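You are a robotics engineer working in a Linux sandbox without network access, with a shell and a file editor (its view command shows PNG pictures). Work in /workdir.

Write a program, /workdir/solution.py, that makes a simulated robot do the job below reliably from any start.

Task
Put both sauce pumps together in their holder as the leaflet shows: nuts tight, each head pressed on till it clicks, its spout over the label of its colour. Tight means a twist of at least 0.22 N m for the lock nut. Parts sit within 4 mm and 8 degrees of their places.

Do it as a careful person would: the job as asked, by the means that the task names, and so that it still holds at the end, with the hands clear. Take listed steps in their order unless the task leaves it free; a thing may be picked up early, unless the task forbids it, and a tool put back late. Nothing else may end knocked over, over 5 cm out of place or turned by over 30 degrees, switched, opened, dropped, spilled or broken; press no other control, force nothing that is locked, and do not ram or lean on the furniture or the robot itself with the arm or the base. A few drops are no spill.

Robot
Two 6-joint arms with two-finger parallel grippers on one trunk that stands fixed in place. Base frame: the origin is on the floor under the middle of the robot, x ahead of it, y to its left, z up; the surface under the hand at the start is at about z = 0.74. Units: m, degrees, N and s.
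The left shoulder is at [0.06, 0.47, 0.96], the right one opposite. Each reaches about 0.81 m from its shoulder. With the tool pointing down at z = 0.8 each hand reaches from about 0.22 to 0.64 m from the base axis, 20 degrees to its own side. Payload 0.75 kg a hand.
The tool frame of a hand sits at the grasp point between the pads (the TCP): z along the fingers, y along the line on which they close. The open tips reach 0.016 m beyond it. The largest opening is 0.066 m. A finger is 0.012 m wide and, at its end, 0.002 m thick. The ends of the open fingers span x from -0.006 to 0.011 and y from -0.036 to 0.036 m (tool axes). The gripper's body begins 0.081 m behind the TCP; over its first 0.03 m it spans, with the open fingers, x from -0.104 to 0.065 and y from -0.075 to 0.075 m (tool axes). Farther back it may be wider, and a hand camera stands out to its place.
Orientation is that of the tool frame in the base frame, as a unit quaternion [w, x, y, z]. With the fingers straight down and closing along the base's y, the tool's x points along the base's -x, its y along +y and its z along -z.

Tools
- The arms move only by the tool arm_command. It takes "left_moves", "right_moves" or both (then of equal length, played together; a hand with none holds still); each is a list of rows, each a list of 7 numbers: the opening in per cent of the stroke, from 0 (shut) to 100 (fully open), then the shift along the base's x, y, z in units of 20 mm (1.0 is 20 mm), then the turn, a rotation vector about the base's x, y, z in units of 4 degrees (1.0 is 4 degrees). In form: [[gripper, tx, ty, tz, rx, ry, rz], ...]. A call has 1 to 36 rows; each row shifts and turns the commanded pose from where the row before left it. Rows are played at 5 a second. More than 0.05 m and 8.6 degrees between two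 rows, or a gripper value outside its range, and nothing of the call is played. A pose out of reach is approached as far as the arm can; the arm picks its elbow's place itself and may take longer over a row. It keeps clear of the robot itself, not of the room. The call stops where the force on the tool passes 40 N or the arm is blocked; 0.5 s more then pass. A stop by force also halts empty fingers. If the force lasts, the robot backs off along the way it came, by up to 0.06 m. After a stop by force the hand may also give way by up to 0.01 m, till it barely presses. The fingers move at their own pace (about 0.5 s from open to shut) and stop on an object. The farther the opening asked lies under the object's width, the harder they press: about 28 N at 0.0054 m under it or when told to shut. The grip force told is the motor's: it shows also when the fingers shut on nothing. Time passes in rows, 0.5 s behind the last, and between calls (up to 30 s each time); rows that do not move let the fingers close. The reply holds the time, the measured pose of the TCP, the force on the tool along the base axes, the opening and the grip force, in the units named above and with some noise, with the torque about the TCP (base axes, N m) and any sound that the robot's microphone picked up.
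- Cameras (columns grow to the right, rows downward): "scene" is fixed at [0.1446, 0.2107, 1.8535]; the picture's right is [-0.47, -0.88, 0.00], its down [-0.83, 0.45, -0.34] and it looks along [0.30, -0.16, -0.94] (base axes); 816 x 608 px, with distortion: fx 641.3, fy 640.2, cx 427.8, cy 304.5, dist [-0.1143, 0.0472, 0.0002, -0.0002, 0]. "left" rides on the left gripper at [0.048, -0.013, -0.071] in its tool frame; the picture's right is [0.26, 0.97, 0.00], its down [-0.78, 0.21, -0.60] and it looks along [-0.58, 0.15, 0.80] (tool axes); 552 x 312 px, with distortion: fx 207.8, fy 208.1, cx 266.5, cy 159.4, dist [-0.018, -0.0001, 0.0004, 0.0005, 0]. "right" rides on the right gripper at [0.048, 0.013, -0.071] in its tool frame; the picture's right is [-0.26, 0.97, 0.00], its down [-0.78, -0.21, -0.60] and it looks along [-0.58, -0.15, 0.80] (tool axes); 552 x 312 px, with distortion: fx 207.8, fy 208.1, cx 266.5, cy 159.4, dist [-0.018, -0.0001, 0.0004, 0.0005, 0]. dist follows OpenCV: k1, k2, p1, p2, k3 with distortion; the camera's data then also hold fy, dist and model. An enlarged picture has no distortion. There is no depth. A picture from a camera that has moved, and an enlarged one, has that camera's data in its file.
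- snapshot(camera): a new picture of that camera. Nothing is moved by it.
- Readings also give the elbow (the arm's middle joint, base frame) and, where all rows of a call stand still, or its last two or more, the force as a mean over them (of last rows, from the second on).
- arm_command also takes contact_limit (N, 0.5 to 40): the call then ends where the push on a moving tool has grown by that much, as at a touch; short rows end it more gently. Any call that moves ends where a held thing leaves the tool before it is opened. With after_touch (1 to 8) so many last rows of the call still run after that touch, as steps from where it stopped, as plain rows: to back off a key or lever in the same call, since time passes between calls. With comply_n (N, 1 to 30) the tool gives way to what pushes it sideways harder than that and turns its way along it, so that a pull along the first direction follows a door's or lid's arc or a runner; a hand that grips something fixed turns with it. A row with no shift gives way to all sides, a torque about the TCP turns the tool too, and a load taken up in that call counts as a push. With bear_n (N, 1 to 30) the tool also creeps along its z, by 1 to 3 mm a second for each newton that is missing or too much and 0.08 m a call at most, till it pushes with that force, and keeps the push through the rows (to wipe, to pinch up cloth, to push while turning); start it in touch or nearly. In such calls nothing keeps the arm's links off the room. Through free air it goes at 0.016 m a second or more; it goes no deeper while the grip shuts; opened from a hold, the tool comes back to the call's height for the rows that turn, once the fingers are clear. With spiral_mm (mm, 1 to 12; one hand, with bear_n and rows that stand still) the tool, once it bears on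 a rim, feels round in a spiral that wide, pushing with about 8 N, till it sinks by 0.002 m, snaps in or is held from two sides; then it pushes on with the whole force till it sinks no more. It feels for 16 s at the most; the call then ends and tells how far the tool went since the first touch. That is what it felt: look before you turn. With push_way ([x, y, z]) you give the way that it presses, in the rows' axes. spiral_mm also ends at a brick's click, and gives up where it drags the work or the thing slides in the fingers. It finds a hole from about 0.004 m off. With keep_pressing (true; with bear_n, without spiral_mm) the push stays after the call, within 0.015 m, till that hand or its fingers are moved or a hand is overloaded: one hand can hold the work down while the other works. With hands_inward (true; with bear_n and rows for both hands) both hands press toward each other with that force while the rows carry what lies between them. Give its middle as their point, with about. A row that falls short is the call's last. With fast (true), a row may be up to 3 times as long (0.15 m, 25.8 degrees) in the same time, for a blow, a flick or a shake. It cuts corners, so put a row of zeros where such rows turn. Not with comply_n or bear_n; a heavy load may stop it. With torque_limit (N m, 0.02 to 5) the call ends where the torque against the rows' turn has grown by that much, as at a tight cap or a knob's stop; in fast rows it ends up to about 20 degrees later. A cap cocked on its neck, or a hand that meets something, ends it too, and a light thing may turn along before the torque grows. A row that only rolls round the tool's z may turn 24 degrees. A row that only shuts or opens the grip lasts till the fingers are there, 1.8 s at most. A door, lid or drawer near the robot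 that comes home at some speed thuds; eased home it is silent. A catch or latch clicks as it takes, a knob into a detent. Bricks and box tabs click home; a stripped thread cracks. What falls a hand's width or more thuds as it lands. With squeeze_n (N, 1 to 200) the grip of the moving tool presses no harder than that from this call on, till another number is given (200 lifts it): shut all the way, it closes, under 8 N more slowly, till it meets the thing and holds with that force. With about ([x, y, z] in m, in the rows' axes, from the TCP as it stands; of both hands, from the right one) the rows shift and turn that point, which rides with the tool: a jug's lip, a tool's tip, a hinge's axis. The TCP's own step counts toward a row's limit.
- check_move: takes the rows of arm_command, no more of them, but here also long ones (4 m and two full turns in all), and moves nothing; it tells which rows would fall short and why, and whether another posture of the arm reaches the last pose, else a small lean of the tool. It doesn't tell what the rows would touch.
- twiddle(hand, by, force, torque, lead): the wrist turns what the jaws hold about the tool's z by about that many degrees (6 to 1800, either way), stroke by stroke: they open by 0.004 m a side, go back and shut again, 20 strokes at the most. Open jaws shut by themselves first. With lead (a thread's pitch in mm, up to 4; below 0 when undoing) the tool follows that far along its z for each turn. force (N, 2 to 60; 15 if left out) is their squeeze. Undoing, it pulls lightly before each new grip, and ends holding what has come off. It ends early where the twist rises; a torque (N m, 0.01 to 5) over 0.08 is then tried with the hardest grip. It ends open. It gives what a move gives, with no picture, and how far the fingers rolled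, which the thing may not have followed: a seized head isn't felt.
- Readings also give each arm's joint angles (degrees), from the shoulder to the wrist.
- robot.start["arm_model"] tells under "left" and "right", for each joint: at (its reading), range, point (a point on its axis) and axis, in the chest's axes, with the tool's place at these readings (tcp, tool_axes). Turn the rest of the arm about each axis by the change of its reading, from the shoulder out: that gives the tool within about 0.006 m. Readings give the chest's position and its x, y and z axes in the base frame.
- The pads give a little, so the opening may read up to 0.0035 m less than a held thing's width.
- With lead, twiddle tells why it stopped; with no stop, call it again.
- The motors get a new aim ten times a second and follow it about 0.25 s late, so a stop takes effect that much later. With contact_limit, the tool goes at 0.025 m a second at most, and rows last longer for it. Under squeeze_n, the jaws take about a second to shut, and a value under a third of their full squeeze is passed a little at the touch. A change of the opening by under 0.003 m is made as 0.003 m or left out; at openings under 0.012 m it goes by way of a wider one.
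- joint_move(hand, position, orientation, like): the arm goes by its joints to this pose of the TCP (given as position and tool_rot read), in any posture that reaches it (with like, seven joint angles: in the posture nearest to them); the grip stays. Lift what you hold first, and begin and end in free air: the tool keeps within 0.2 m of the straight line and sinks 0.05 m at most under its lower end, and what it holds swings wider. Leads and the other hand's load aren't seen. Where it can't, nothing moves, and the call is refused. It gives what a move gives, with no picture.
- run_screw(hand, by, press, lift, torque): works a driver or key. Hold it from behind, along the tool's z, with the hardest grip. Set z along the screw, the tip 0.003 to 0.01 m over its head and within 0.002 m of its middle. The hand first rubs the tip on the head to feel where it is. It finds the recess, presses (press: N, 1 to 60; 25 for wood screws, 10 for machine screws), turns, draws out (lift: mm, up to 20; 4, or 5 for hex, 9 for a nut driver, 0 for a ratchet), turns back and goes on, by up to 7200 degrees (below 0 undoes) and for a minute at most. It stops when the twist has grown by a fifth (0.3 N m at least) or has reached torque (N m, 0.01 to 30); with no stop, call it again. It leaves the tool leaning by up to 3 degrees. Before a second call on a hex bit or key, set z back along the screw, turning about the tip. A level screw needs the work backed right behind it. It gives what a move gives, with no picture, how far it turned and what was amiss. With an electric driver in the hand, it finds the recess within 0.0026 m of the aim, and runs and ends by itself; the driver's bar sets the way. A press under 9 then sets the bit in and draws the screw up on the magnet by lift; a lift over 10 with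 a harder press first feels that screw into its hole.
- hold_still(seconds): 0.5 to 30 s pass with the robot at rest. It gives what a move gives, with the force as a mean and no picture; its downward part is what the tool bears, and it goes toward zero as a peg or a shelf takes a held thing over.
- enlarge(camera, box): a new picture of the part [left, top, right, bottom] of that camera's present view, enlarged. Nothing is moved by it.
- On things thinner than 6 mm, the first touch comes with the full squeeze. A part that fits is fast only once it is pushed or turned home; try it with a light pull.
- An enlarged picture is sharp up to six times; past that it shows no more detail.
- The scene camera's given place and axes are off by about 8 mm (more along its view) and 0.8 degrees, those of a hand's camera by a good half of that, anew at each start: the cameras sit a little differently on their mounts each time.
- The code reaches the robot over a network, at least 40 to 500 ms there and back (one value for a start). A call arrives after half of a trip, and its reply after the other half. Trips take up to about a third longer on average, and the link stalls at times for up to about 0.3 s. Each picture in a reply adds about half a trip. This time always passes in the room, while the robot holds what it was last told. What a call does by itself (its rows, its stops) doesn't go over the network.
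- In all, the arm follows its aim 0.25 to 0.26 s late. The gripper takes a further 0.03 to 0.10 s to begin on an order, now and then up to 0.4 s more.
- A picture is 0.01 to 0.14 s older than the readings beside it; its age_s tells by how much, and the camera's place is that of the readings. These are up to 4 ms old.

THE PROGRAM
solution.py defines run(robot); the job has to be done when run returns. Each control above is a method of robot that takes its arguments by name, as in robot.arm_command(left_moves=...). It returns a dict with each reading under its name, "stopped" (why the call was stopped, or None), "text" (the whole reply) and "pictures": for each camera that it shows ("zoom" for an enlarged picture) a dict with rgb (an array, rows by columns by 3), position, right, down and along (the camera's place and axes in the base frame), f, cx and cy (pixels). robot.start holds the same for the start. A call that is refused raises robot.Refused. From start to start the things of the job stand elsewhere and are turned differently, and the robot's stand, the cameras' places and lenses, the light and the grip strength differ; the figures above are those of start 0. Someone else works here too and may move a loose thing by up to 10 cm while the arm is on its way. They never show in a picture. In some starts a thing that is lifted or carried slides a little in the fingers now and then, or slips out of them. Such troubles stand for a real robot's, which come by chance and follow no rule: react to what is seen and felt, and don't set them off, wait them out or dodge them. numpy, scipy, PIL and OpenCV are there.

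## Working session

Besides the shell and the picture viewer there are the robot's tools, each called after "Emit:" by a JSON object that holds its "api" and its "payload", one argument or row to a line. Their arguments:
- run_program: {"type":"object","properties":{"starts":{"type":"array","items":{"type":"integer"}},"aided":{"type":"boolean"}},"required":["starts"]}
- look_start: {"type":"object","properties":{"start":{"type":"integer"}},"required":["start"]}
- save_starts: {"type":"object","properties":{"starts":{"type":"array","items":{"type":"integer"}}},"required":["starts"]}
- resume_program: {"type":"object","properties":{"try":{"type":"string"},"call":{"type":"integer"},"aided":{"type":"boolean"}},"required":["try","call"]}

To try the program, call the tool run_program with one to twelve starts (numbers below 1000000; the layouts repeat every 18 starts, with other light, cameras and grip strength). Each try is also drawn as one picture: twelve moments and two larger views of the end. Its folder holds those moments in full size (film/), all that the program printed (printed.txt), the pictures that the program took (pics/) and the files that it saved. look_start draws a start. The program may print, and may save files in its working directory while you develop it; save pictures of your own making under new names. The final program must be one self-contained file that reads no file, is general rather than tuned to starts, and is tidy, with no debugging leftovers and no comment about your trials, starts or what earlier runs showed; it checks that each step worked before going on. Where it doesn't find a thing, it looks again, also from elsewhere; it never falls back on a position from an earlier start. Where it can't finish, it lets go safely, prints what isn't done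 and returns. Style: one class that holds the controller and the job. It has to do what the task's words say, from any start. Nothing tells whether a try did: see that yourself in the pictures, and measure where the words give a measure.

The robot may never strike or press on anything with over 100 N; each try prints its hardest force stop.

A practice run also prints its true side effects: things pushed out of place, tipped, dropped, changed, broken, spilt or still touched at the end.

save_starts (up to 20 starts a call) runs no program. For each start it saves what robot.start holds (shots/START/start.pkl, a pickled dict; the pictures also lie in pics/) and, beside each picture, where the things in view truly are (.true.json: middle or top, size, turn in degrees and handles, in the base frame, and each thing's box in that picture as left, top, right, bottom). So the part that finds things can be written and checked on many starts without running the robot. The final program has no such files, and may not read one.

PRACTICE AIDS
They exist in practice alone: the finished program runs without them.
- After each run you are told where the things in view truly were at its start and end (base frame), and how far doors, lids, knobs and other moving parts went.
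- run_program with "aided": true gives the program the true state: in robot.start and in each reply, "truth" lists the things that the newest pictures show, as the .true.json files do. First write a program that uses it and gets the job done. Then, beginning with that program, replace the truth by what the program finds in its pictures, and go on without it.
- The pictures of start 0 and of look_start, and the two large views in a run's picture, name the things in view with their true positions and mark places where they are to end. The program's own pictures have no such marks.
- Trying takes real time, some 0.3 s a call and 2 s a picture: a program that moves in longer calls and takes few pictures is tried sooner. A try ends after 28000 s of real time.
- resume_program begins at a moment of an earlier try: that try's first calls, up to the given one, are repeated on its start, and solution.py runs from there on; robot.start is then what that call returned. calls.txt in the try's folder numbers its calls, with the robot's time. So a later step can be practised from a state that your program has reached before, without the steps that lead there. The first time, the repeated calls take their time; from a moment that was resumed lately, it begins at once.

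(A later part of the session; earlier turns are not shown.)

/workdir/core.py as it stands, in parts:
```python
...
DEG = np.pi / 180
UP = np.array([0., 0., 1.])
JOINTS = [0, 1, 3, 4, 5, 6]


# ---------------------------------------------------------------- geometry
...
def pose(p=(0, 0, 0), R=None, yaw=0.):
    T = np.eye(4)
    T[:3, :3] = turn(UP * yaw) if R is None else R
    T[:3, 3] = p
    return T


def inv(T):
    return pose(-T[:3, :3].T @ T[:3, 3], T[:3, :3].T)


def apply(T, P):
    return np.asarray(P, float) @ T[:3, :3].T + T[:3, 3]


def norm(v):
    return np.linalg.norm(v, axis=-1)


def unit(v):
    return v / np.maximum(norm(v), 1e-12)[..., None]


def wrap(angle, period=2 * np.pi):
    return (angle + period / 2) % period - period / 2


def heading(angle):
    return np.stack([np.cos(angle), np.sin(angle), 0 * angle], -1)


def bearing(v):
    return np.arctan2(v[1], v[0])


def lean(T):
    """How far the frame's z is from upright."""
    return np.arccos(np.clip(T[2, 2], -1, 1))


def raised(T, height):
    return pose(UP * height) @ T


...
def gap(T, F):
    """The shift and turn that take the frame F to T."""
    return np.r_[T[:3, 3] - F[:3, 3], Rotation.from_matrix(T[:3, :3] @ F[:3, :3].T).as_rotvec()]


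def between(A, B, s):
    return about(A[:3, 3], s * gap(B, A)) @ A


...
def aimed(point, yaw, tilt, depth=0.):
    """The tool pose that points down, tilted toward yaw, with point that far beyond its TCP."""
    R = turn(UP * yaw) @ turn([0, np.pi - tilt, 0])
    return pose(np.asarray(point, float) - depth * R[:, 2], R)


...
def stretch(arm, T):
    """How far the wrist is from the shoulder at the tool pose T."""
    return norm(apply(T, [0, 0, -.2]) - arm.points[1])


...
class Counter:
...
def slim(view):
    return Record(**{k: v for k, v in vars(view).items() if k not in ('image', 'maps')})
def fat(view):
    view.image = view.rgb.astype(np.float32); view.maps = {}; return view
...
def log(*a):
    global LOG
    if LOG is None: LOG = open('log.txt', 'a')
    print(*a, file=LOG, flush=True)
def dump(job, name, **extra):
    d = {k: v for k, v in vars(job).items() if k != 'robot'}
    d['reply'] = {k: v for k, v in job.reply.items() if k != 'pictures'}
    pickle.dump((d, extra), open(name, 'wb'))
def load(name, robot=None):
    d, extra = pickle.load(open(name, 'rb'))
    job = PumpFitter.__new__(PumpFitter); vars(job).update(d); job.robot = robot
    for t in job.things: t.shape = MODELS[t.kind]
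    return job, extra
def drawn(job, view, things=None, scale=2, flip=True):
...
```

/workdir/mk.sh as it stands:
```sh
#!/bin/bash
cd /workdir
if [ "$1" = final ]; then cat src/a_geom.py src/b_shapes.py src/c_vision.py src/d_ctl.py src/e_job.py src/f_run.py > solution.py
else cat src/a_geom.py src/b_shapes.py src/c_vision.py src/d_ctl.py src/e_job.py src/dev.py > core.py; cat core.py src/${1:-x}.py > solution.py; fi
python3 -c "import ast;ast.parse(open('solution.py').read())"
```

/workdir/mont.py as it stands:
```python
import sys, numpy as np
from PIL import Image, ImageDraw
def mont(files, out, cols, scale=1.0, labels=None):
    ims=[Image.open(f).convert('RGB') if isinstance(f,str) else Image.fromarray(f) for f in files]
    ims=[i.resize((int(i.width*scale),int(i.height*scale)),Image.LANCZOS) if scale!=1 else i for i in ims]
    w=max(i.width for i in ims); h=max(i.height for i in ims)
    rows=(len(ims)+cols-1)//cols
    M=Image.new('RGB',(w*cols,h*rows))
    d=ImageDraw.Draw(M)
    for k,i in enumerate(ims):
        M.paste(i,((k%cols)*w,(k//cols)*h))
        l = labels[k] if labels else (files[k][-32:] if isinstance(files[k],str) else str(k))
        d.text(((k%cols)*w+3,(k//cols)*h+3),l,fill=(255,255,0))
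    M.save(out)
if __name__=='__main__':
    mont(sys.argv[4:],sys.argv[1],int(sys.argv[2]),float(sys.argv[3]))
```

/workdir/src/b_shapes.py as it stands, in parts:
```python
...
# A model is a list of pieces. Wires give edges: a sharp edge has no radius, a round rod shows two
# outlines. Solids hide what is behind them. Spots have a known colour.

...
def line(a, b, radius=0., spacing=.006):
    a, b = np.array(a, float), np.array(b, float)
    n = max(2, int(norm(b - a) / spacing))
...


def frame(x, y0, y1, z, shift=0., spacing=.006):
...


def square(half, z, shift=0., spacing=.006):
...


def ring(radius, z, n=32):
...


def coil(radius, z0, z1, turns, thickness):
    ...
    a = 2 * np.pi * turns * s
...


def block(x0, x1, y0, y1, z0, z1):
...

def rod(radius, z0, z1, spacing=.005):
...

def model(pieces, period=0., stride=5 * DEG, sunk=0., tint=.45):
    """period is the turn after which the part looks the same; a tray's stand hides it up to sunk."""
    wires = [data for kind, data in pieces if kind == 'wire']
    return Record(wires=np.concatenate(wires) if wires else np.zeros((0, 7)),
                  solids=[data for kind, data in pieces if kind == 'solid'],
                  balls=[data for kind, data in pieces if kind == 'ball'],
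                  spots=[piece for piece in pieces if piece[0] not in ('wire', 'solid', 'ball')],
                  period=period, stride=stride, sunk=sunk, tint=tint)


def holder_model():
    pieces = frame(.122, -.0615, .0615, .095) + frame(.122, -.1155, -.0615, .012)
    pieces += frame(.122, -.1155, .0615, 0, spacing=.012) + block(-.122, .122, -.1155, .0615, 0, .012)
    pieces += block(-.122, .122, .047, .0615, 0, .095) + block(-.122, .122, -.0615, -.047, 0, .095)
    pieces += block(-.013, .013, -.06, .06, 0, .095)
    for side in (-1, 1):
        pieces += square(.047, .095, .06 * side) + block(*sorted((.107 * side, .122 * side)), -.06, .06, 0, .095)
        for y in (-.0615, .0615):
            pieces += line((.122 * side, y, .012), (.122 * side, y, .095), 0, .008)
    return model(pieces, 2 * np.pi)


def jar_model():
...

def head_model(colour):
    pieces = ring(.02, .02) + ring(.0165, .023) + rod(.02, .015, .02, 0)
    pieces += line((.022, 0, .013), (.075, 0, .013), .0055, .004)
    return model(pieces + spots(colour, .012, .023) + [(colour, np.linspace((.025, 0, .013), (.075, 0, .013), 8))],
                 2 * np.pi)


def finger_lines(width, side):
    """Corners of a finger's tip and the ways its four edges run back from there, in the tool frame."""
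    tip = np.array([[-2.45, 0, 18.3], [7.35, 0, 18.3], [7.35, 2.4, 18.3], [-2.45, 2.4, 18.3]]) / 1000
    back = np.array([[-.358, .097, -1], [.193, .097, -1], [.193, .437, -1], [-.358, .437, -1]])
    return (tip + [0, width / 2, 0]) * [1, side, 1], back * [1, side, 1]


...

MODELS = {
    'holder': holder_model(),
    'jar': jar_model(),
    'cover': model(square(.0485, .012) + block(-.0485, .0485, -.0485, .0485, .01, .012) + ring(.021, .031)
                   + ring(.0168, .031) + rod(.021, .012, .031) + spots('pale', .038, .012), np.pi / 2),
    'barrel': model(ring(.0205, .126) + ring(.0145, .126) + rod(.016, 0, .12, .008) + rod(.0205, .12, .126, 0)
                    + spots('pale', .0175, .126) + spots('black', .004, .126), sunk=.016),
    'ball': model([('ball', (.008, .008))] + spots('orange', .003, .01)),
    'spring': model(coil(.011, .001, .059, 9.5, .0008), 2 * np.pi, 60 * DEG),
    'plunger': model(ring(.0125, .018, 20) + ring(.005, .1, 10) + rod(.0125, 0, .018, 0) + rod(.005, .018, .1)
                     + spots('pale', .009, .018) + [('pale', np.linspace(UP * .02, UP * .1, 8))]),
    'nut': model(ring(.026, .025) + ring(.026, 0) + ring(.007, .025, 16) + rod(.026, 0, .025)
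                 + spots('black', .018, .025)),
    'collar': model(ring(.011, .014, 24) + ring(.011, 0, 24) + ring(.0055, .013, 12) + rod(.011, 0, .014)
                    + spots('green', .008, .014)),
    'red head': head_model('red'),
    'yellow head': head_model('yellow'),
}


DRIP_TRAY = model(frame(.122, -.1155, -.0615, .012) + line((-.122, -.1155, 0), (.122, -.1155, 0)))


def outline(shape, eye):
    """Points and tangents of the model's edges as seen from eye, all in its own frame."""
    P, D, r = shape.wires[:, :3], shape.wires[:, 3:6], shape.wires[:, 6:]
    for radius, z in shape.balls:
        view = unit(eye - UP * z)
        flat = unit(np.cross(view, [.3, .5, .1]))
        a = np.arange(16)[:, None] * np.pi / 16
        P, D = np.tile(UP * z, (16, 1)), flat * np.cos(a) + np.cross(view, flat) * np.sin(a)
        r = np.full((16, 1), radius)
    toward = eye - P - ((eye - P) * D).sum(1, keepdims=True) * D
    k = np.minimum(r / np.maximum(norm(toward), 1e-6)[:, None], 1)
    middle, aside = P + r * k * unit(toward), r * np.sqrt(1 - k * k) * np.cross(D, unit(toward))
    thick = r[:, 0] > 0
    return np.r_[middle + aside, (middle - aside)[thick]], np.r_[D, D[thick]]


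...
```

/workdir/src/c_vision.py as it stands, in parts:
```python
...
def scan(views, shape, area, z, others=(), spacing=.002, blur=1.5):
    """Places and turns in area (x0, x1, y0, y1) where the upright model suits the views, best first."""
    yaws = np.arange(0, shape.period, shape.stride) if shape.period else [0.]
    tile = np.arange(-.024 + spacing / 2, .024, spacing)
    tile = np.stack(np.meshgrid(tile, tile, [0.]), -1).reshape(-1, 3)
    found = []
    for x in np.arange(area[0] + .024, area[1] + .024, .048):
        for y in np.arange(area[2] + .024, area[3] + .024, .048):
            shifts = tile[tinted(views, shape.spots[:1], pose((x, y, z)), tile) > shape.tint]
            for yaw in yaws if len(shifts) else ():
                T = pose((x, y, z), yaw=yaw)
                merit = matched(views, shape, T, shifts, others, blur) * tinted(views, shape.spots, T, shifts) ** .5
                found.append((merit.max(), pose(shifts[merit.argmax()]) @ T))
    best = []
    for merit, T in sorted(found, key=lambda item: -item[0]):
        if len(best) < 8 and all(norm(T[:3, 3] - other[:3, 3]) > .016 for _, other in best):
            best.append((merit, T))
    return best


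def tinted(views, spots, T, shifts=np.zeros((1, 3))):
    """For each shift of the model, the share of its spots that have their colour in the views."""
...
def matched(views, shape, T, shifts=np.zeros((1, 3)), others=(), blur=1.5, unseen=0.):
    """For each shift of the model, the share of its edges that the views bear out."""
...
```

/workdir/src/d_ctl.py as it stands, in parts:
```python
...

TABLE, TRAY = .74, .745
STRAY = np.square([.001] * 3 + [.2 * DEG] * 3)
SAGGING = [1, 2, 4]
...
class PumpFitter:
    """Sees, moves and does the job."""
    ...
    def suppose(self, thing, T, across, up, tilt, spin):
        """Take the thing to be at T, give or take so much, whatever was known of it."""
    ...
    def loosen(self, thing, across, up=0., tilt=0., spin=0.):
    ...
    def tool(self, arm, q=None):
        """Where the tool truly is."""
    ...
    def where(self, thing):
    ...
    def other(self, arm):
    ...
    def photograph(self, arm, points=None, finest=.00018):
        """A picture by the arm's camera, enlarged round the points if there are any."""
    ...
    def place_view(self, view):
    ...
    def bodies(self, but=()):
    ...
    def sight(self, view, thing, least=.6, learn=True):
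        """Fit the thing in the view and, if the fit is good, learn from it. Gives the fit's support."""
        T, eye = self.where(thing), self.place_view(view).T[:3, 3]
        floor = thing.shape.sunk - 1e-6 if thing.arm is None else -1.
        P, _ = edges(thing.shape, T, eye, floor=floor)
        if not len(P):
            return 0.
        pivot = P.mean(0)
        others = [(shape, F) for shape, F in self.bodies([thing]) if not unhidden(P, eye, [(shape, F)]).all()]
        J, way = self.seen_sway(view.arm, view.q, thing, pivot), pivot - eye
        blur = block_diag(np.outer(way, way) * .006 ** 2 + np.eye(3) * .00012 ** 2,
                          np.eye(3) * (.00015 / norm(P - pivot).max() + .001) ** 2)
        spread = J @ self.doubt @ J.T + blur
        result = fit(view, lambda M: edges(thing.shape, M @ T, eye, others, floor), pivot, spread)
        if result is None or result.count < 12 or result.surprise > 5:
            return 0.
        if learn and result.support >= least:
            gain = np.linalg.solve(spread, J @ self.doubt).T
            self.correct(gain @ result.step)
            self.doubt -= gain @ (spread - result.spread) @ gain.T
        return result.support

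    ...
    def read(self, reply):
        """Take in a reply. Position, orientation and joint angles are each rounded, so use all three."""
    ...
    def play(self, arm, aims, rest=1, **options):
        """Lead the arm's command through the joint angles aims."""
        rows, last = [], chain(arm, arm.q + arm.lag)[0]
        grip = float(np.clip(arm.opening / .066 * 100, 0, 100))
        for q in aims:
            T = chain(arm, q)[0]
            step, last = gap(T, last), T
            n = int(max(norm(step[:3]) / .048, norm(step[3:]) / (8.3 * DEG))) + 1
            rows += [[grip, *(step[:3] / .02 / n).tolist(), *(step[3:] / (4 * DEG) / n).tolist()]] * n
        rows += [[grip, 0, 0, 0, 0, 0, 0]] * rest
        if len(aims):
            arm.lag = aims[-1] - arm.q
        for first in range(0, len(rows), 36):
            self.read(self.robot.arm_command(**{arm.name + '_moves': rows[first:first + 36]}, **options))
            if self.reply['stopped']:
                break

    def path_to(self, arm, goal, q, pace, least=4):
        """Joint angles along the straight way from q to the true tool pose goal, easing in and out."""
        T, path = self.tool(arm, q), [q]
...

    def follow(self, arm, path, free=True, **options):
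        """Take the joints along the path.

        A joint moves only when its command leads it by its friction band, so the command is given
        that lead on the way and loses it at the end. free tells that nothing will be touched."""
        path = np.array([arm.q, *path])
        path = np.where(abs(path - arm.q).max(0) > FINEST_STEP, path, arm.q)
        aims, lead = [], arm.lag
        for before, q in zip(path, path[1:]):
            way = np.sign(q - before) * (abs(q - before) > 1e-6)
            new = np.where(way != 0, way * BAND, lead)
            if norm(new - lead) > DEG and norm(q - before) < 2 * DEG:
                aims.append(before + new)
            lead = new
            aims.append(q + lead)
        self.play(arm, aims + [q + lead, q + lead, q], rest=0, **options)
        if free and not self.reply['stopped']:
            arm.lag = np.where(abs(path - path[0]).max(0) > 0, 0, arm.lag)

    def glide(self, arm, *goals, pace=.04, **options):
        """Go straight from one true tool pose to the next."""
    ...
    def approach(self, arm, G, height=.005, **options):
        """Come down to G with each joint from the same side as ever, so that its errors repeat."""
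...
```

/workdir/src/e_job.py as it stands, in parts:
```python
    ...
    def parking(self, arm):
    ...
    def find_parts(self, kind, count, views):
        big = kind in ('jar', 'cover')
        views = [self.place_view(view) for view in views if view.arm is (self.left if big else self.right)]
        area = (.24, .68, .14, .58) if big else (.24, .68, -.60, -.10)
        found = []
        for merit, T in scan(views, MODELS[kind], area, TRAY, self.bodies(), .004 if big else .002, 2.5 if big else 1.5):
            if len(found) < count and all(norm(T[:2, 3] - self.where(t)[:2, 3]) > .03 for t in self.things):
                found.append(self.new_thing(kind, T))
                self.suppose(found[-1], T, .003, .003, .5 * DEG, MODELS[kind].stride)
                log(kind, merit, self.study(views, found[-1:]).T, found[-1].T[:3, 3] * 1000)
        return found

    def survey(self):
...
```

View /workdir/v/a.png

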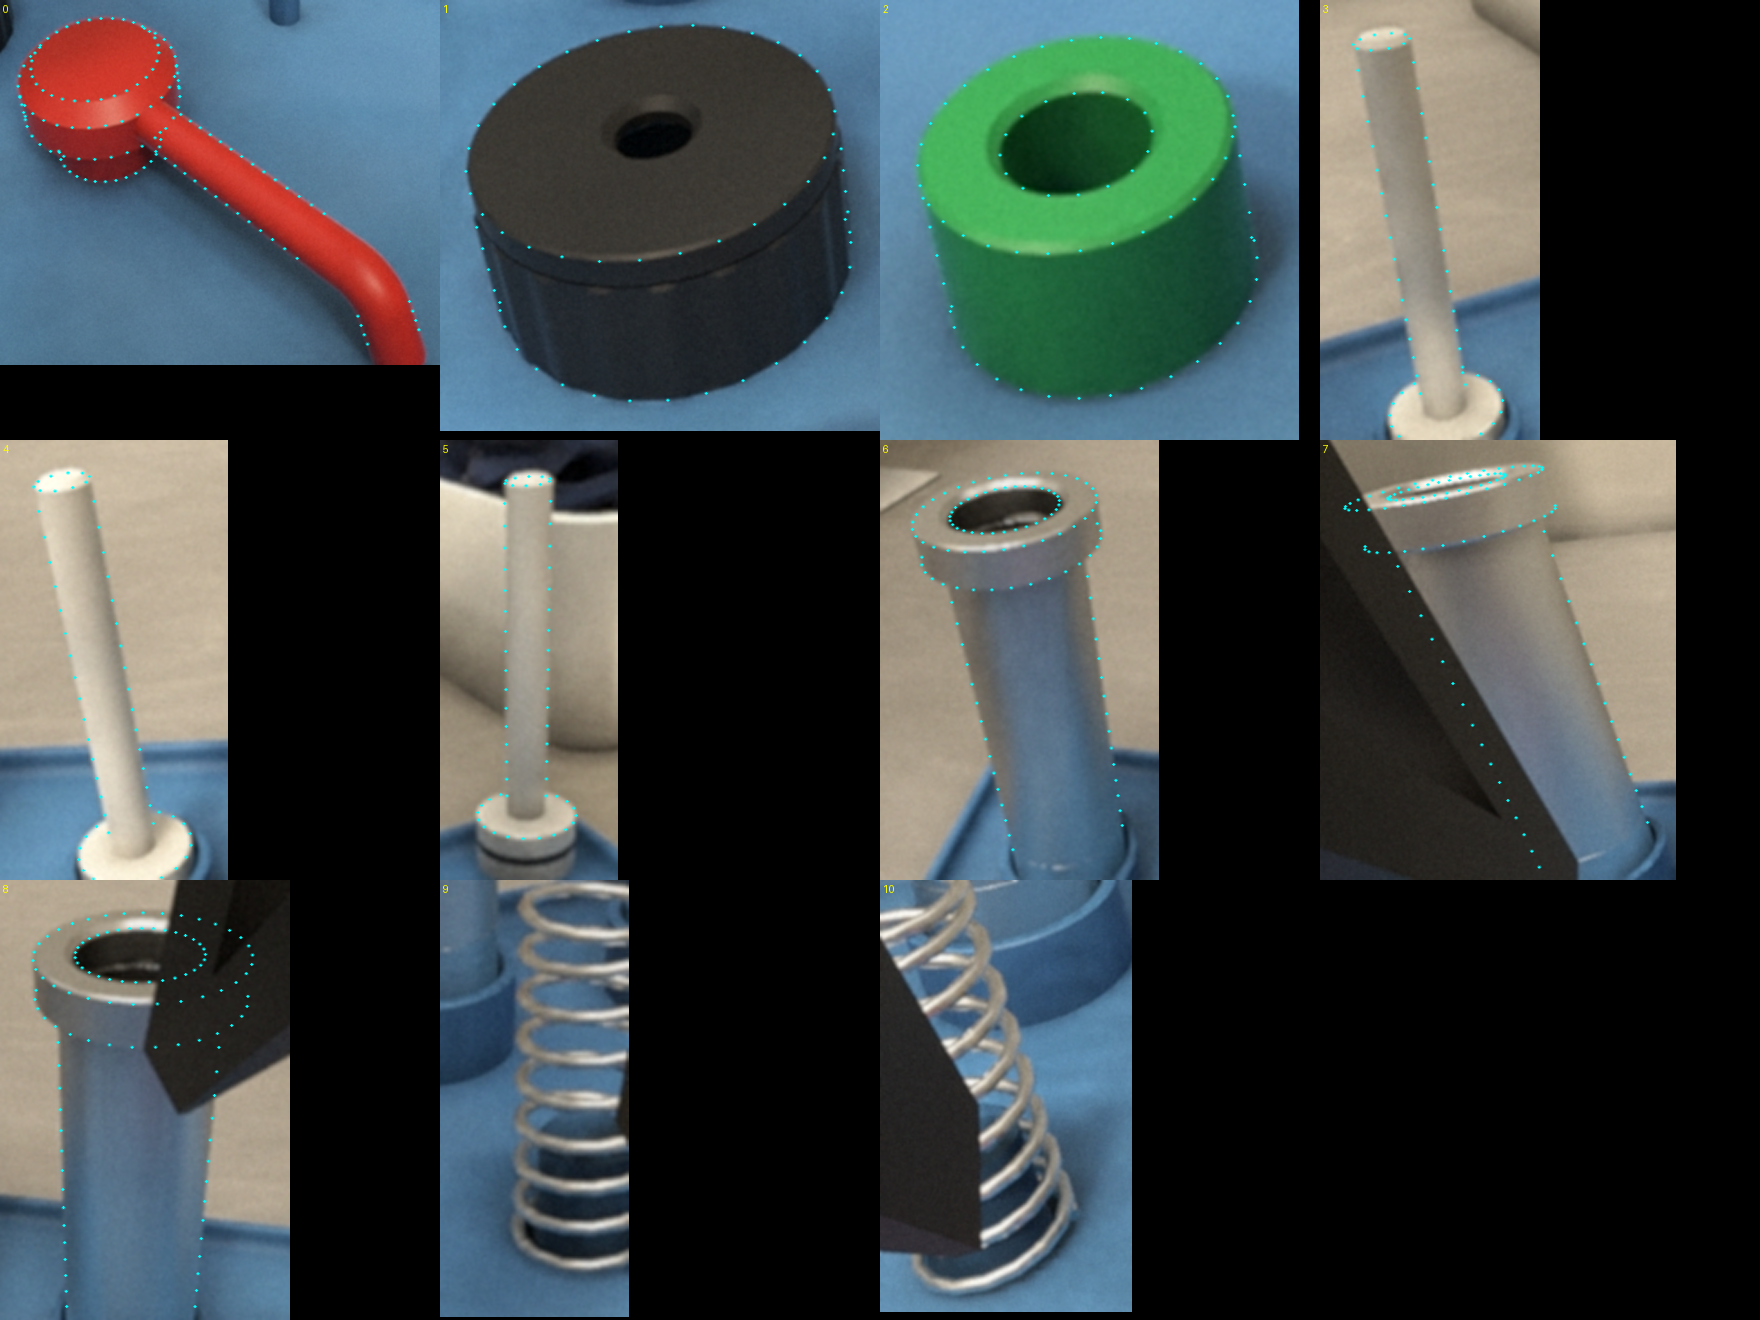

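```bash
cd /workdir && python3 - <<'E'
import json,glob,collections
C=collections.defaultdict(collections.Counter)
for f in glob.glob('shots/*/pics/*scene*.true.json'):
    for t in json.load(open(f))['things']:
        C[t['name']][(t['foot_top_z'][0],t['tilt'])]+=1
for k,v in C.items(): print(k,dict(v))
E
cat > t2.py <<'E'
from dims import *
job,e=load('runs/017_start0/close.pkl')
V=[job.place_view(fat(v)) for v in e['views']]
_,e2=load('runs/017_start0/survey.pkl')
W=[fat(v) for v in e2['views'][7:]]
for v in W: v.arm=job.right; job.place_view(v)
best=[]
P0=[(.4635,-.1925),(.4635,-.2585)]
for turns in (7,7.5,8,8.5,9,9.5,10):
  for hand in (1,-1):
    for yaw in np.arange(0,360,30):
        sh=model(coil(.011,.001,.059,turns,.0009)); 
        if hand<0: sh.wires[:,[1,4]]*=-1
        g=np.arange(-.004,.0041,.0005); sf=np.stack(np.meshgrid(g,g,[-.002,0,.002]),-1).reshape(-1,3)
        m=matched([V[0]],sh,pose((*P0[0],.745),yaw=yaw*DEG),sf,(),1.5); m2=matched([V[8]],sh,pose((*P0[1],.745),yaw=yaw*DEG),sf,(),1.5)
        best.append((m.max()+m2.max(),turns,hand,yaw,m.max(),m2.max(),sf[m.argmax()]*1e3,sf[m2.argmax()]*1e3))
for b in sorted(best,key=lambda b:-b[0])[:6]: print(b)
E
python3 t2.py | sed 's/np.float64//g'; ls runs/006_start0/pics/*zoom.png | wc -l
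```

```text
sauce pump holder {(0.74, 0): 30}
square sauce jar {(0.745, 0): 60}
jar cover {(0.745, 0): 60}
pump barrel {(0.745, 0): 60}
pump plunger {(0.74, 0): 24, (0.745, 0): 36}
return spring {(0.745, 0): 60}
valve ball {(0.745, 0): 60}
portion collar {(0.745, 0): 60}
lock nut {(0.745, 0): 30}
((0.8848397155483769), 7.5, 1, np.int64(90), (0.500908540278619), (0.383931175269758), array([ 4. , -3.5, -2. ]), array([ 4. ,  0.5, -2. ]))
((0.8125265362050331), 7.5, 1, np.int64(270), (0.48289862204724404), (0.32962791415778914), array([ 4. , -3.5,  2. ]), array([4., 1., 2.]))
((0.8032307463744099), 7.5, 1, np.int64(150), (0.4704421562689279), (0.3327885901054821), array([ 2.5, -3. ,  0. ]), array([2.5, 0.5, 0. ]))
((0.796645199569834), 7.5, 1, np.int64(60), (0.4810417928528165), (0.3156034067170176), array([ 3., -3., -2.]), array([ 3. ,  0.5, -2. ]))
((0.7893945018659269), 7.5, 1, np.int64(240), (0.47428244856489715), (0.3151120533010297), array([ 2.5, -3. ,  2. ]), array([4. , 0.5, 2. ]))
((0.7863430396672115), 7.5, 1, np.int64(120), (0.43602362204724415), (0.3503194176199673), array([ 2. , -2.5,  0. ]), array([2.5, 0.5, 0. ]))
34
```

```bash
cd /workdir
python3 - <<'E'
s=open('src/b_shapes.py').read()
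i=s.index("def head_model"); j=s.index("def finger_lines")
s=s[:i]+'''def head_model(colour):
    pieces = ring(.0193, .014) + ring(.0193, .0235) + ring(.0155, .0278) + ring(.013, 0, 24)
    pieces += rod(.0193, .014, .0235, .003) + rod(.0155, .0235, .0278, 0) + rod(.013, 0, .014, .003)
    pieces += line((.023, 0, .0188), (.066, 0, .017), .0049, .003) + line((.0805, 0, .012), (.0835, 0, .004), .0049, .003)
    pieces += spots(colour, .012, .027) + [(colour, np.linspace((.025, 0, .018), (.075, 0, .016), 8))]
    return model(pieces + bulk(block(0, .088, -.005, .005, .002, .024)), 2 * np.pi)


'''+s[j:]
i=s.index("MODELS = {"); j=s.index("DRIP_TRAY =")
s=s[:i]+'''MODELS = {
    'holder': holder_model(),
    'jar': jar_model(),
    'cover': model(square(.0485, .012) + block(-.0485, .0485, -.0485, .0485, .01, .012) + ring(.021, .031)
                   + ring(.0168, .031) + rod(.021, .012, .031) + spots('pale', .038, .012)
                   + bulk(block(-.043, .043, -.043, .043, 0, .01)), np.pi / 2),
    'barrel': model(ring(.0205, .126) + ring(.0205, .117) + ring(.0125, .1257) + rod(.016, 0, .117, .008)
                    + rod(.0205, .117, .126, .003) + spots('pale', .0175, .126) + spots('black', .004, .126), sunk=.016),
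    'ball': model([('ball', (.008, .008))] + spots('orange', .003, .01) + bulk(rod(.008, 0, .016, 0))),
    'spring': model(coil(.011, .001, .059, 7.5, .0009) + bulk(rod(.012, 0, .06, 0)), 2 * np.pi, 60 * DEG),
    'plunger': model(ring(.0125, .017, 20) + ring(.005, .1, 10) + rod(.0125, 0, .017, .004) + rod(.005, .017, .1)
                     + spots('pale', .009, .017) + [('pale', np.linspace(UP * .02, UP * .1, 8))], sunk=.01),
    'nut': model(ring(.0257, .025) + ring(.026, 0) + rod(.026, 0, .025, .004) + spots('black', .018, .025)),
    'collar': model(ring(.011, .0134, 24) + ring(.011, 0, 24) + ring(.0054, .0132, 12) + rod(.011, 0, .0134, .003)
                    + spots('green', .008, .014)),
    'red head': head_model('red'),
    'yellow head': head_model('yellow'),
}
'''+s[j:]
i=s.index("def model(pieces"); j=s.index("def holder_model")
s=s[:i]+'''def bulk(pieces):
    return [('bulk', data) for _, data in pieces]


def model(pieces, period=0., stride=5 * DEG, sunk=0.):
    """The part looks the same after a turn of period, much the same after one of stride.

    A stand on the tray may hide it up to the height sunk."""
    def of(*kinds):
        return [data for kind, data in pieces if kind in kinds]
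    return Record(wires=np.concatenate([np.zeros((0, 7)), *of('wire')]), solids=of('solid'), balls=of('ball'),
                  bulk=of('solid', 'bulk'), period=period, stride=stride, sunk=sunk,
                  spots=[piece for piece in pieces if piece[0] not in ('wire', 'solid', 'ball', 'bulk')])


'''+s[j:]
s=s.replace("def outline(shape, eye):",'''def hand_points(width):
    """Points on the outside of a hand, in its tool frame."""
    points = []
    for side in (-1, 1):
        tip, back = finger_lines(width, side)
        for s in (0, .008, .016, .025, .035, .05, .065, .08):
            corners = tip + s * back
            points += [corners, (corners + np.roll(corners, 1, 0)) / 2]
    body = np.meshgrid(np.linspace(-.104, .04, 8), np.linspace(-.075, .075, 9), [-.081, -.11, -.15])
    camera = np.meshgrid([.045, .066], [-.023, 0, .023], [-.068, -.09])
    return np.concatenate(points + [np.stack(grid, -1).reshape(-1, 3) for grid in (body, camera)])


def shape_points(shape):
    return outline(shape, np.array([1., 0, 0]))[0]


def clearance(P, bodies):
    """Roughly how near the points come to the bodies."""
    least = 1.
    for shape, T in bodies:
        near = apply(inv(T), P[norm(P - T[:3, 3]) < .22])
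        for planes in shape.bulk:
            least = (near @ planes[:, :3].T - planes[:, 3]).max(1).min(initial=least)
    return least


def outline(shape, eye):''')
s=s.replace("# outlines. Solids hide what is behind them. Spots have a known colour.","# outlines. Solids hide what is behind them, bulk is only in the way. Spots have a known colour.")
open('src/b_shapes.py','w').write(s)
s=open('src/c_vision.py').read()
s=s.replace("> shape.tint]","> .45]")
open('src/c_vision.py','w').write(s)
s=open('src/d_ctl.py').read()
s=s.replace('''    def follow(self, arm, path, free=True, **options):''','''    def follow(self, arm, path, trust=1., **options):''')
s=s.replace("free tells that nothing will be touched.",'''What the joints then fall short by is put
        down to the lead, as far as trust says; it has to be 0 where something may be touched.''')
s=s.replace('''        if free and not self.reply['stopped']:
            arm.lag = np.where(abs(path - path[0]).max(0) > 0, 0, arm.lag)''','''        arm.lag = arm.lag * (1 - trust * (abs(path - path[0]).max(0) > 0))''')
s=s.replace('''            if self.reply['stopped']:
                break
''','''            if self.reply['stopped']:
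                log('STOP', self.reply['stopped'], self.reply['text'][:300])
                arm.lag = np.zeros(6)
                break
''')
s=s.replace("        floor = thing.shape.sunk - 1e-6 if thing.arm is None else -1.\n","        floor = thing.shape.sunk - 1e-6 if thing.arm is None and not thing.seated else -1.\n")
s=s.replace('''        if result is None or result.count < 12 or result.surprise > 5:
            return 0.''','''        self.last_fit = result
        if result is None or result.count < 12 or result.surprise > 5:
            return 0.''')
open('src/d_ctl.py','w').write(s)
s=open('src/e_job.py').read()
s=s.replace('''                self.suppose(found[-1], T, .003, .003, .5 * DEG, MODELS[kind].stride)
''','''                T[2, 3] = floor_under(views, T, MODELS[kind])
                self.suppose(found[-1], T, .004, .0004, .2 * DEG, MODELS[kind].stride if MODELS[kind].period else 0)
''')
s=s.replace("area = (.24, .68, .14, .58) if big else (.24, .68, -.60, -.10)","area = (.24, .68, .14, .58) if big else (.24, .68, -.60, -.12)")
s=s.replace("if len(found) < count and all(norm(T[:2, 3] - self.where(t)[:2, 3]) > .03 for t in self.things):","if len(found) < count and clearance(apply(T, [[0, 0, .006], [0, 0, .014]]), self.bodies()) > .01:")
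open('src/e_job.py','w').write(s)
open('src/c_vision.py','a').write('''

def floor_under(views, T, shape):
    """The height of what the model at T stands on: the trays are blue."""
    radius = .04 if shape.period == np.pi / 2 else .022
    return TRAY if tinted(views, spots('blue', radius + .015, 0, 16), T)[0] > .3 else TABLE
''')
E
cat > src/e2_job.py <<'E'
    # ------------------------------------------------------------ ways through the room

    def radial(self, arm, point):
        return bearing(point - arm.points[1])

    def room(self, arm, G, width=None, but=()):
        """How near the hand at G, with what it holds, comes to anything."""
        points = [hand_points(arm.opening if width is None else width)]
        if arm.load is not None:
            points.append(apply(arm.load.T, shape_points(arm.load.shape)))
        return clearance(apply(G, np.concatenate(points)), self.bodies([*but, arm.load]))

    def strain(self, arm, G):
        """A cost that grows as G nears the end of the arm's reach or twists its wrist."""
        far = stretch(arm, G)
        twist = wrap(bearing(G[:3, 1]) - np.pi / 2 - self.radial(arm, G[:3, 3]))
        return (max(far - .56, 0) / .03) ** 2 + 100 * (far > REACH) + (twist / (60 * DEG)) ** 2 + (twist / (85 * DEG)) ** 8

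    def within_reach(self, arm, G):
        way = apply(G, [0, 0, -.2]) - arm.points[1]
        return pose(-unit(way * [1, 1, 0]) * 1.1 * max(norm(way) - REACH, 0)) @ G

    def travel(self, arm, G, **options):
        """Go to G, over whatever is in the way."""
        F = self.tool(arm)
        ends = [F, G]
        for z in np.arange(min(F[2, 3], G[2, 3]), 1.13, .015):
            ends = [self.within_reach(arm, raised(T, max(z - T[2, 3], 0))) for T in (F, G)]
            n = 2 + int(norm(gap(G, F) * [1, 1, 1, .2, .2, .2]) / .02)
            if all(self.room(arm, between(*ends, s)) > min(.025, .1 * n * min(s, 1 - s) * .2) for s in np.arange(1, n) / n):
                break
        stations = [T for T, near in zip(ends, (F, G)) if norm(gap(T, near)) > .002]
        self.glide(arm, *stations, G, **options)

    def settle_at(self, arm, goal, tolerance, height=.005, tries=5):
        """Bring the tool to goal() till it is off by less than tolerance, and twice that in height."""
        for attempt in range(tries):
            miss = gap(goal(), self.tool(arm))
            if max(norm(miss[:2]), abs(miss[2]) / 2, norm(miss[3:]) * .05) < tolerance:
                return True
            self.approach(arm, goal(), height, trust=.9 if norm(miss[:3]) > .002 else .6)
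        return False

    def set_grip(self, arm, opening, **options):
        arm.opening = opening
        self.play(arm, [], **options)

    # ------------------------------------------------------------ looking at the work

    def look(self, arm, things, points=None, margin=.012):
        """Take a picture of the things and fit them. Gives their supports."""
        if points is None:
            points = np.concatenate([apply(self.where(thing), shape_points(thing.shape)) for thing in things])
        view = self.photograph(arm, (points[:, None] + margin * np.r_[np.eye(3), -np.eye(3)]).reshape(-1, 3))
        supports = []
        for thing in things:
            before = self.where(thing)
            supports.append(self.sight(view, thing))
            log('   look', self.robot.n, arm.name, thing.kind, '%.2f' % supports[-1], gap(self.where(thing), before) * S, self.last_fit and (self.last_fit.count, round(self.last_fit.surprise, 1)))
        save(self, view)
        return supports

    def watch(self, arm, point, across):
        """Have the arm's camera look at point, as nearly at right angles to the bearing across as may be."""
        def cost(G):
            eye = (G @ arm.mount)[:3, 3]
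            rays = point + np.outer(np.linspace(.15, .6, 10), eye - point)
            blocked = max(.03 - clearance(rays + UP * .005, self.bodies([self.other(arm).load])), 0) / .01
            return (self.strain(arm, G) + 4 * np.cos(bearing(point - eye) - across) ** 2 + blocked
                    + 100 * (self.room(arm, G, .066) < .025))
        poses = []
        for yaw in self.radial(arm, point) + np.arange(-50, 51, 10) * DEG:
            for rise in (15 * DEG, 25 * DEG, 35 * DEG):
                G = aimed(point, yaw, 55 * DEG - rise)
                poses.append((raised(pose(-.3 * np.cos(rise) * heading(yaw)) @ G, .3 * np.sin(rise))
                              @ pose(-arm.mount[:3, 3]), rise))
        G = min(poses, key=lambda item: cost(item[0]) + item[1])[0]
        if norm(gap(G, self.tool(arm)) * [1, 1, 1, .2, .2, .2]) > .02:
            arm.opening = .066
            self.travel(arm, G)

    # ------------------------------------------------------------ taking and setting in

    def holds(self, arm, part):
        """Tool poses, in the part's frame, at which it may be taken, each with a cost."""
        way = WAYS[part.kind]
        tilts = np.array(way.tilts) * DEG
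        if part.kind == 'jar':
            return [(pose(yaw=k * np.pi / 2) @ aimed((0, side * .0443, way.height), 0, tilt, way.depth), abs(tilt - tilts[0]) * 3)
                    for k in range(4) for side in (-1, 1) for tilt in tilts]
        return [(aimed(UP * way.height, yaw, tilt, way.depth) @ pose((-.002, 0, 0)), abs(tilt - tilts[0]) * 3)
                for yaw in np.arange(0, 360, 15) * DEG for tilt in tilts]

    def seat(self, kind, pump):
        """Where the part's frame is as it just meets its seat."""
        way = WAYS[kind]
        if kind == 'jar':
            return self.holder.T @ pose((pump.x, 0, way.mouth))
        return pump.parts[way.on].T @ pose(UP * way.mouth)

    def turns(self, kind):
        return np.arange(0, 2 * np.pi, np.pi / 2 if kind in ('jar', 'cover') else 10 * DEG)

    def placing(self, arm, part, pump, hold):
        """The best turn about the seat's axis for setting the part in with that hold, and its cost."""
        way, seat, options = WAYS[part.kind], self.seat(part.kind, pump), []
        for yaw in self.turns(part.kind):
            G = seat @ pose(yaw=yaw) @ hold
            cost = max(self.strain(arm, raised(G, .012)), self.strain(arm, raised(G, -way.travel)))
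            if cost < 20:
                others = self.bodies([part, *pump.parts.values(), self.holder])
                gap_left = clearance(apply(raised(G, -way.travel), hand_points(way.gape)), others)
                cost += (max(.02 - gap_left, 0) / .006) ** 2
            options.append((cost, yaw))
        return min(options)

    def choose_hold(self, arm, part, pump):
        way, options = WAYS[part.kind], []
        for hold, cost in self.holds(arm, part):
            G = part.T @ hold
            cost += max(self.strain(arm, G), self.strain(arm, raised(G, .06)))
            if cost < 20:
                gap_left = min(self.room(arm, raised(G, up), way.gape, [part]) for up in (0, .03))
                options.append((cost + (max(.015 - gap_left, 0) / .005) ** 2, hold))
        options = sorted(options, key=lambda option: option[0])[:30]
        cost, hold = min(((cost + self.placing(arm, part, pump, hold)[0], hold) for cost, hold in options), key=lambda option: option[0])
        log('  hold cost %.1f tilt %.0f' % (cost, 180 - lean(hold) / DEG))
        return hold

    def pick(self, arm, part, pump):
        way = WAYS[part.kind]
        hold = self.choose_hold(arm, part, pump)
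        arm.opening = way.gape
        self.travel(arm, raised(part.T @ hold, .045))
        self.loosen(part, .002, 0, 0, 2 * DEG * bool(part.shape.period))
        self.look(arm, [part])
        self.glide(arm, raised(part.T @ hold, .02), raised(part.T @ hold, .008))
        self.look(arm, [part])
        self.settle_at(arm, lambda: part.T @ hold, way.tolerance)
        log('  at grasp', gap(self.tool(arm), part.T @ hold) * S)
        self.set_grip(arm, 0, squeeze_n=way.squeeze)
        self.play(arm, [], rest=2)
        log('  shut', arm.width, self.reply[arm.name + '_finger_force'], gap(self.tool(arm), part.T @ hold) * S)
        T = part.T
        part.arm, arm.load = arm, part
        self.suppose(part, T, .0015, .001, 2 * DEG, 2 * DEG * bool(part.shape.period))
        self.glide(arm, raised(self.tool(arm), .03), pace=.015)
        log('  lifted', arm.width)
        self.look(arm, [part])

    def line_up(self, arm, part, pump, above=.006):
        """Bring the held part over its seat. Gives the function for the tool pose at a height over it."""
        way, helper = WAYS[part.kind], self.other(arm)
        base = self.holder if part.kind == 'jar' else pump.parts[way.on]
        spin = wrap(bearing(part.T[:3, :3].T @ [0, 1, 0]))
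        yaw = self.placing(arm, part, pump, inv(part.T))[1]

        def goal(height):
            T = part.T
            if not part.shape.period or part.kind == 'spring':
                T = T @ pose(yaw=wrap(bearing(T[:3, :3].T @ [0, 1, 0]) - spin))
            return pose(self.seat(part.kind, pump)[:3, 3] + UP * height, yaw=bearing(base.T[:, 0]) + yaw) @ inv(T)
        self.watch(helper, self.seat(part.kind, pump)[:3, 3] + UP * .01, bearing(goal(0)[:3, 1]) - np.pi / 2)
        self.travel(arm, goal(.022))
        for height in (.012, above, above):
            self.loosen(base, .0007, .0003, .1 * DEG, .3 * DEG * bool(base.shape.period))
            self.loosen(part, .0007, .0007, .5 * DEG, .5 * DEG * bool(part.shape.period))
            for eye in (arm, helper):
                self.look(eye, [base, part], self.joint_points(part, pump))
            log('  off', gap(self.tool(arm), goal(height)) * S)
            self.settle_at(arm, lambda: goal(height), way.tolerance)
        return goal

    def joint_points(self, part, pump):
        """Points that a picture of the part over its seat has to hold."""
        seat = self.seat(part.kind, pump)
        radius = .06 if part.kind in ('jar', 'cover') else .022
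        return np.r_[apply(self.where(part), shape_points(part.shape)), apply(seat, spots('', radius, -.025)[0][1])]

    def let_go(self, arm, part, pump, T):
        self.set_grip(arm, WAYS[part.kind].gape)
        self.play(arm, [], rest=2)
        part.arm, arm.load, part.seated = None, None, True
        self.suppose(part, T, .0015, .004, 1 * DEG, 1.5 * DEG * bool(part.shape.period))
        pump.parts[part.kind] = part

    def set_in(self, arm, part, pump):
        way, helper = WAYS[part.kind], self.other(arm)
        goal = self.line_up(arm, part, pump)
        log('  lined', gap(self.tool(arm), goal(.006)) * S)
        self.approach(arm, goal(-min(.008, way.travel)), .012, trust=0)
        log('  entered', gap(self.tool(arm), goal(0)) * S, self.reply[arm.name + '_force'])
        self.loosen(part, .0007, .0007, 1 * DEG, .5 * DEG * bool(part.shape.period))
        self.look(helper, [part], self.joint_points(part, pump))
        if way.travel > .01:
            self.glide(arm, goal(-way.travel), pace=.012, trust=0)
        log('  down', gap(self.tool(arm), goal(-way.travel)) * S, self.reply[arm.name + '_force'])
        self.look(helper, [part], self.joint_points(part, pump))
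        self.let_go(arm, part, pump, raised(goal(0) @ part.T, -way.rest))
        self.glide(arm, raised(self.tool(arm), .04))
        for eye in (helper, arm):
            self.look(eye, [part], self.joint_points(part, pump))
        log('  seated', gap(part.T, self.seat(part.kind, pump)) * S)

    def prepare(self):
        self.survey()
        self.pumps = [Record(x=x, colour=colour, parts={}) for x, colour in ((-.06, 'red'), (.06, 'yellow'))]
        self.pumps.sort(key=lambda pump: -norm(apply(self.holder.T, (pump.x, 0, 0)) - self.right.points[1]))

    def fit_part(self, kind, pump):
        arm = self.left if kind in ('jar', 'cover') else self.right
        part = min((p for p in self.parts[kind] if not p.seated), key=lambda p: norm(p.T[:2, 3] - arm.points[1][:2]))
        if norm(self.tool(self.other(arm))[:2, 3] - self.holder.T[:2, 3]) < .2:
            self.travel(self.other(arm), self.parking(self.other(arm)))
        self.pick(arm, part, pump)
        self.set_in(arm, part, pump)


def way(on, mouth, travel, rest, height, depth, gape, squeeze, tolerance, tilts=(25, 20, 30, 35, 40)):
    return Record(**locals())


WAYS = {
    'jar': way('holder', .095, .083, .083, .102, .004, .02, 200, .0008, (20, 10, 30, 40)),
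    'cover': way('jar', .11, .011, .01, .023, .01, .06, 200, .0006),
    'barrel': way('cover', .031, .11, .117, .1215, .008, .056, 200, .0005),
    'ball': way('barrel', .126, 0, .11, .008, .0145, .03, 10, .0008, (0,)),
    'spring': way('barrel', .126, .036, .1, .05, .008, .04, 8, .0008),
    'plunger': way('barrel', .126, .04, .045, .085, .006, .026, 200, .0007),
}
E
python3 - <<'E'
s=open('/workdir/src/d_ctl.py').read()
s=s.replace("TABLE, TRAY = .74, .745\n","REACH = .598\n")
open('/workdir/src/d_ctl.py','w').write(s)
s=open('/workdir/src/a_geom.py').read()
s=s.replace("JOINTS = [0, 1, 3, 4, 5, 6]\n","JOINTS = [0, 1, 3, 4, 5, 6]\nTABLE, TRAY = .74, .745\n")
open('/workdir/src/a_geom.py','w').write(s)
s=open('/workdir/mk.sh').read().replace("src/e_job.py","src/e_job.py src/e2_job.py")
open('/workdir/mk.sh','w').write(s)
E
cat >> src/dev.py <<'E'
S = np.array([1e3, 1e3, 1e3, 57.3, 57.3, 57.3])
def save(job, view):
    os.makedirs('o', exist_ok=True)
    cv2.imwrite('o/%03d.jpg' % job.robot.n, drawn(job, view, scale=1.5)[:, :, ::-1], [1, 92])
    v = slim(view); v.blind = np.packbits(v.blind)
    dump(job, 'o/%03d.pkl' % job.robot.n, view=v)
def shot(name):
    job, e = load(name); v = e['view']; v.blind = np.unpackbits(v.blind)[:v.size.prod()].reshape(v.size[::-1])
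    return job, job.place_view(fat(v))
def begin(robot, ckpt):
    if ckpt is None:
        return PumpFitter(Counter(robot))
    job, e = load('/workdir/runs/' + ckpt, Counter(robot)); job.robot.n = e['n']
    return job
def mark(job, name):
    dump(job, name + '.pkl', n=job.robot.n); log('== mark', name, 'call', job.robot.n, 't %.0f' % job.reply['t'], time.strftime('%H:%M:%S'))
def truth(job, *names):
    for t in job.robot.truth or []:
        if not names or any(n in t['name'] for n in names): log('   truth', t['name'], t['centre'], t['yaw'], t['tilt'], t['foot_top_z'])
E
cat > src/x.py <<'E'
def run(robot):
    job = begin(robot, None)
    try:
        job.prepare(); mark(job, 'survey')
        for kind in ('jar', 'cover'):
            for i, pump in enumerate(job.pumps):
                job.fit_part(kind, pump); truth(job, kind, 'holder'); mark(job, kind + str(i))
    except Exception:
        log(traceback.format_exc())
E
./mk.sh; cat > t3.py <<'E'
from core import *
job,e=load('runs/017_start0/survey.pkl')
job.things=[t for t in job.things if t.kind!='spring']
job.pumps = [Record(x=x, colour=colour, parts={}) for x, colour in ((-.06, 'red'), (.06, 'yellow'))]
import core; core.log=print
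t=time.time()
for p in job.parts['jar']:
    for pump in job.pumps:
        h=job.choose_hold(job.left,p,pump); print((p.T@h)[:3,2:].T, job.placing(job.left,p,pump,h), time.time()-t)
job.glide=lambda arm,*G,**k: print('glide',[g[:3,3] for g in G])
job.watch(job.right,np.array([.4,.07,.85]),-45*DEG); print(time.time()-t)
job.travel(job.left,raised(p.T@h,.045)); print(time.time()-t)
E
python3 t3.py
```

```text
  hold cost 0.5 tilt 20
[[ 0.27 -0.21 -0.94]
 [ 0.54  0.37  0.85]] (np.float64(0.3475865011064968), np.float64(4.71238898038469)) 0.04206395149230957
  hold cost 0.7 tilt 20
[[ 0.27 -0.21 -0.94]
 [ 0.54  0.37  0.85]] (np.float64(0.517555459685556), np.float64(4.71238898038469)) 0.09098935127258301
  hold cost 0.5 tilt 20
[[ 0.34 -0.03 -0.94]
 [ 0.54  0.21  0.85]] (np.float64(0.3475865011064968), np.float64(3.141592653589793)) 0.13976025581359863
  hold cost 0.5 tilt 20
[[ 0.34 -0.03 -0.94]
 [ 0.54  0.3   0.85]] (np.float64(0.44631268264652185), np.float64(4.71238898038469)) 0.1967916488647461
glide [array([ 0.26, -0.1 ,  0.91])]
0.24754071235656738
glide [array([0.54, 0.3 , 0.89])]
0.25812220573425293
```

```bash
cd /workdir && python3 - <<'E'
s=open('src/e2_job.py').read()
s=s.replace("        spin = wrap(bearing(part.T[:3, :3].T @ [0, 1, 0]))\n","")
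s=s.replace('''            T = part.T
            if not part.shape.period or part.kind == 'spring':
                T = T @ pose(yaw=wrap(bearing(T[:3, :3].T @ [0, 1, 0]) - spin))
            return pose(self.seat(part.kind, pump)[:3, 3] + UP * height, yaw=bearing(base.T[:, 0]) + yaw) @ inv(T)''','''            return pose(self.seat(part.kind, pump)[:3, 3] + UP * height, yaw=bearing(base.T[:, 0]) + yaw) @ inv(part.T)''')
open('src/e2_job.py','w').write(s)
E
./mk.sh
```

```text
(no output)
```

Emit:
{"api": "run_program", "payload": {
  "starts": [0],
  "aided": true
}}

```text
start 0: the program ran to its end; ended at 437 s after 182 calls; force stops 0; side effects: none; picture: runs/018_start0/film.png
truly, at the start (base frame, m): sauce pump holder middle [0.422, 0.013, 0.787], turned 85.0 degrees; square sauce jar middle [0.562, 0.402, 0.8], turned 143.0 degrees; jar cover middle [0.388, 0.397, 0.76], turned -92.0 degrees; pump barrel middle [0.535, -0.191, 0.808], turned -90.0 degrees; pump plunger middle [0.535, -0.326, 0.795], turned -90.0 degrees; return spring middle [0.46, -0.191, 0.775], turned -90.0 degrees; valve ball middle [0.39, -0.191, 0.753], turned -90.0 degrees; portion collar middle [0.315, -0.191, 0.752], turned -90.0 degrees; square sauce jar middle [0.533, 0.255, 0.8], turned -92.0 degrees; jar cover middle [0.368, 0.261, 0.76], turned 179.0 degrees; pump barrel middle [0.535, -0.256, 0.808], turned -90.0 degrees; pump plunger middle [0.572, -0.416, 0.795], turned -75.0 degrees; return spring middle [0.46, -0.256, 0.775], turned -90.0 degrees; valve ball middle [0.39, -0.256, 0.753], turned -90.0 degrees; portion collar middle [0.315, -0.256, 0.752], turned -90.0 degrees; lock nut middle [0.45, -0.313, 0.757], turned -90.0 degrees
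truly, at the end (base frame, m): sauce pump holder middle [0.422, 0.013, 0.787], turned 85.0 degrees; square sauce jar middle [0.401, 0.075, 0.807], turned 84.0 degrees; jar cover middle [0.402, 0.074, 0.868], turned -96.0 degrees; pump barrel middle [0.535, -0.191, 0.808], turned -90.0 degrees; pump plunger middle [0.535, -0.326, 0.795], turned -90.0 degrees; return spring middle [0.46, -0.191, 0.775], turned -90.0 degrees; valve ball middle [0.39, -0.191, 0.753], turned -90.0 degrees; portion collar middle [0.315, -0.191, 0.752], turned -90.0 degrees; square sauce jar middle [0.39, -0.045, 0.807], turned 175.0 degrees; jar cover middle [0.394, -0.046, 0.874], turned 174.0 degrees; pump barrel middle [0.535, -0.256, 0.808], turned -90.0 degrees; pump plunger middle [0.572, -0.416, 0.795], turned -75.0 degrees; return spring middle [0.46, -0.256, 0.775], turned -90.0 degrees; valve ball middle [0.39, -0.256, 0.753], turned -90.0 degrees; portion collar middle [0.315, -0.256, 0.752], turned -90.0 degrees; lock nut middle [0.45, -0.313, 0.757], turned -90.0 degrees
```

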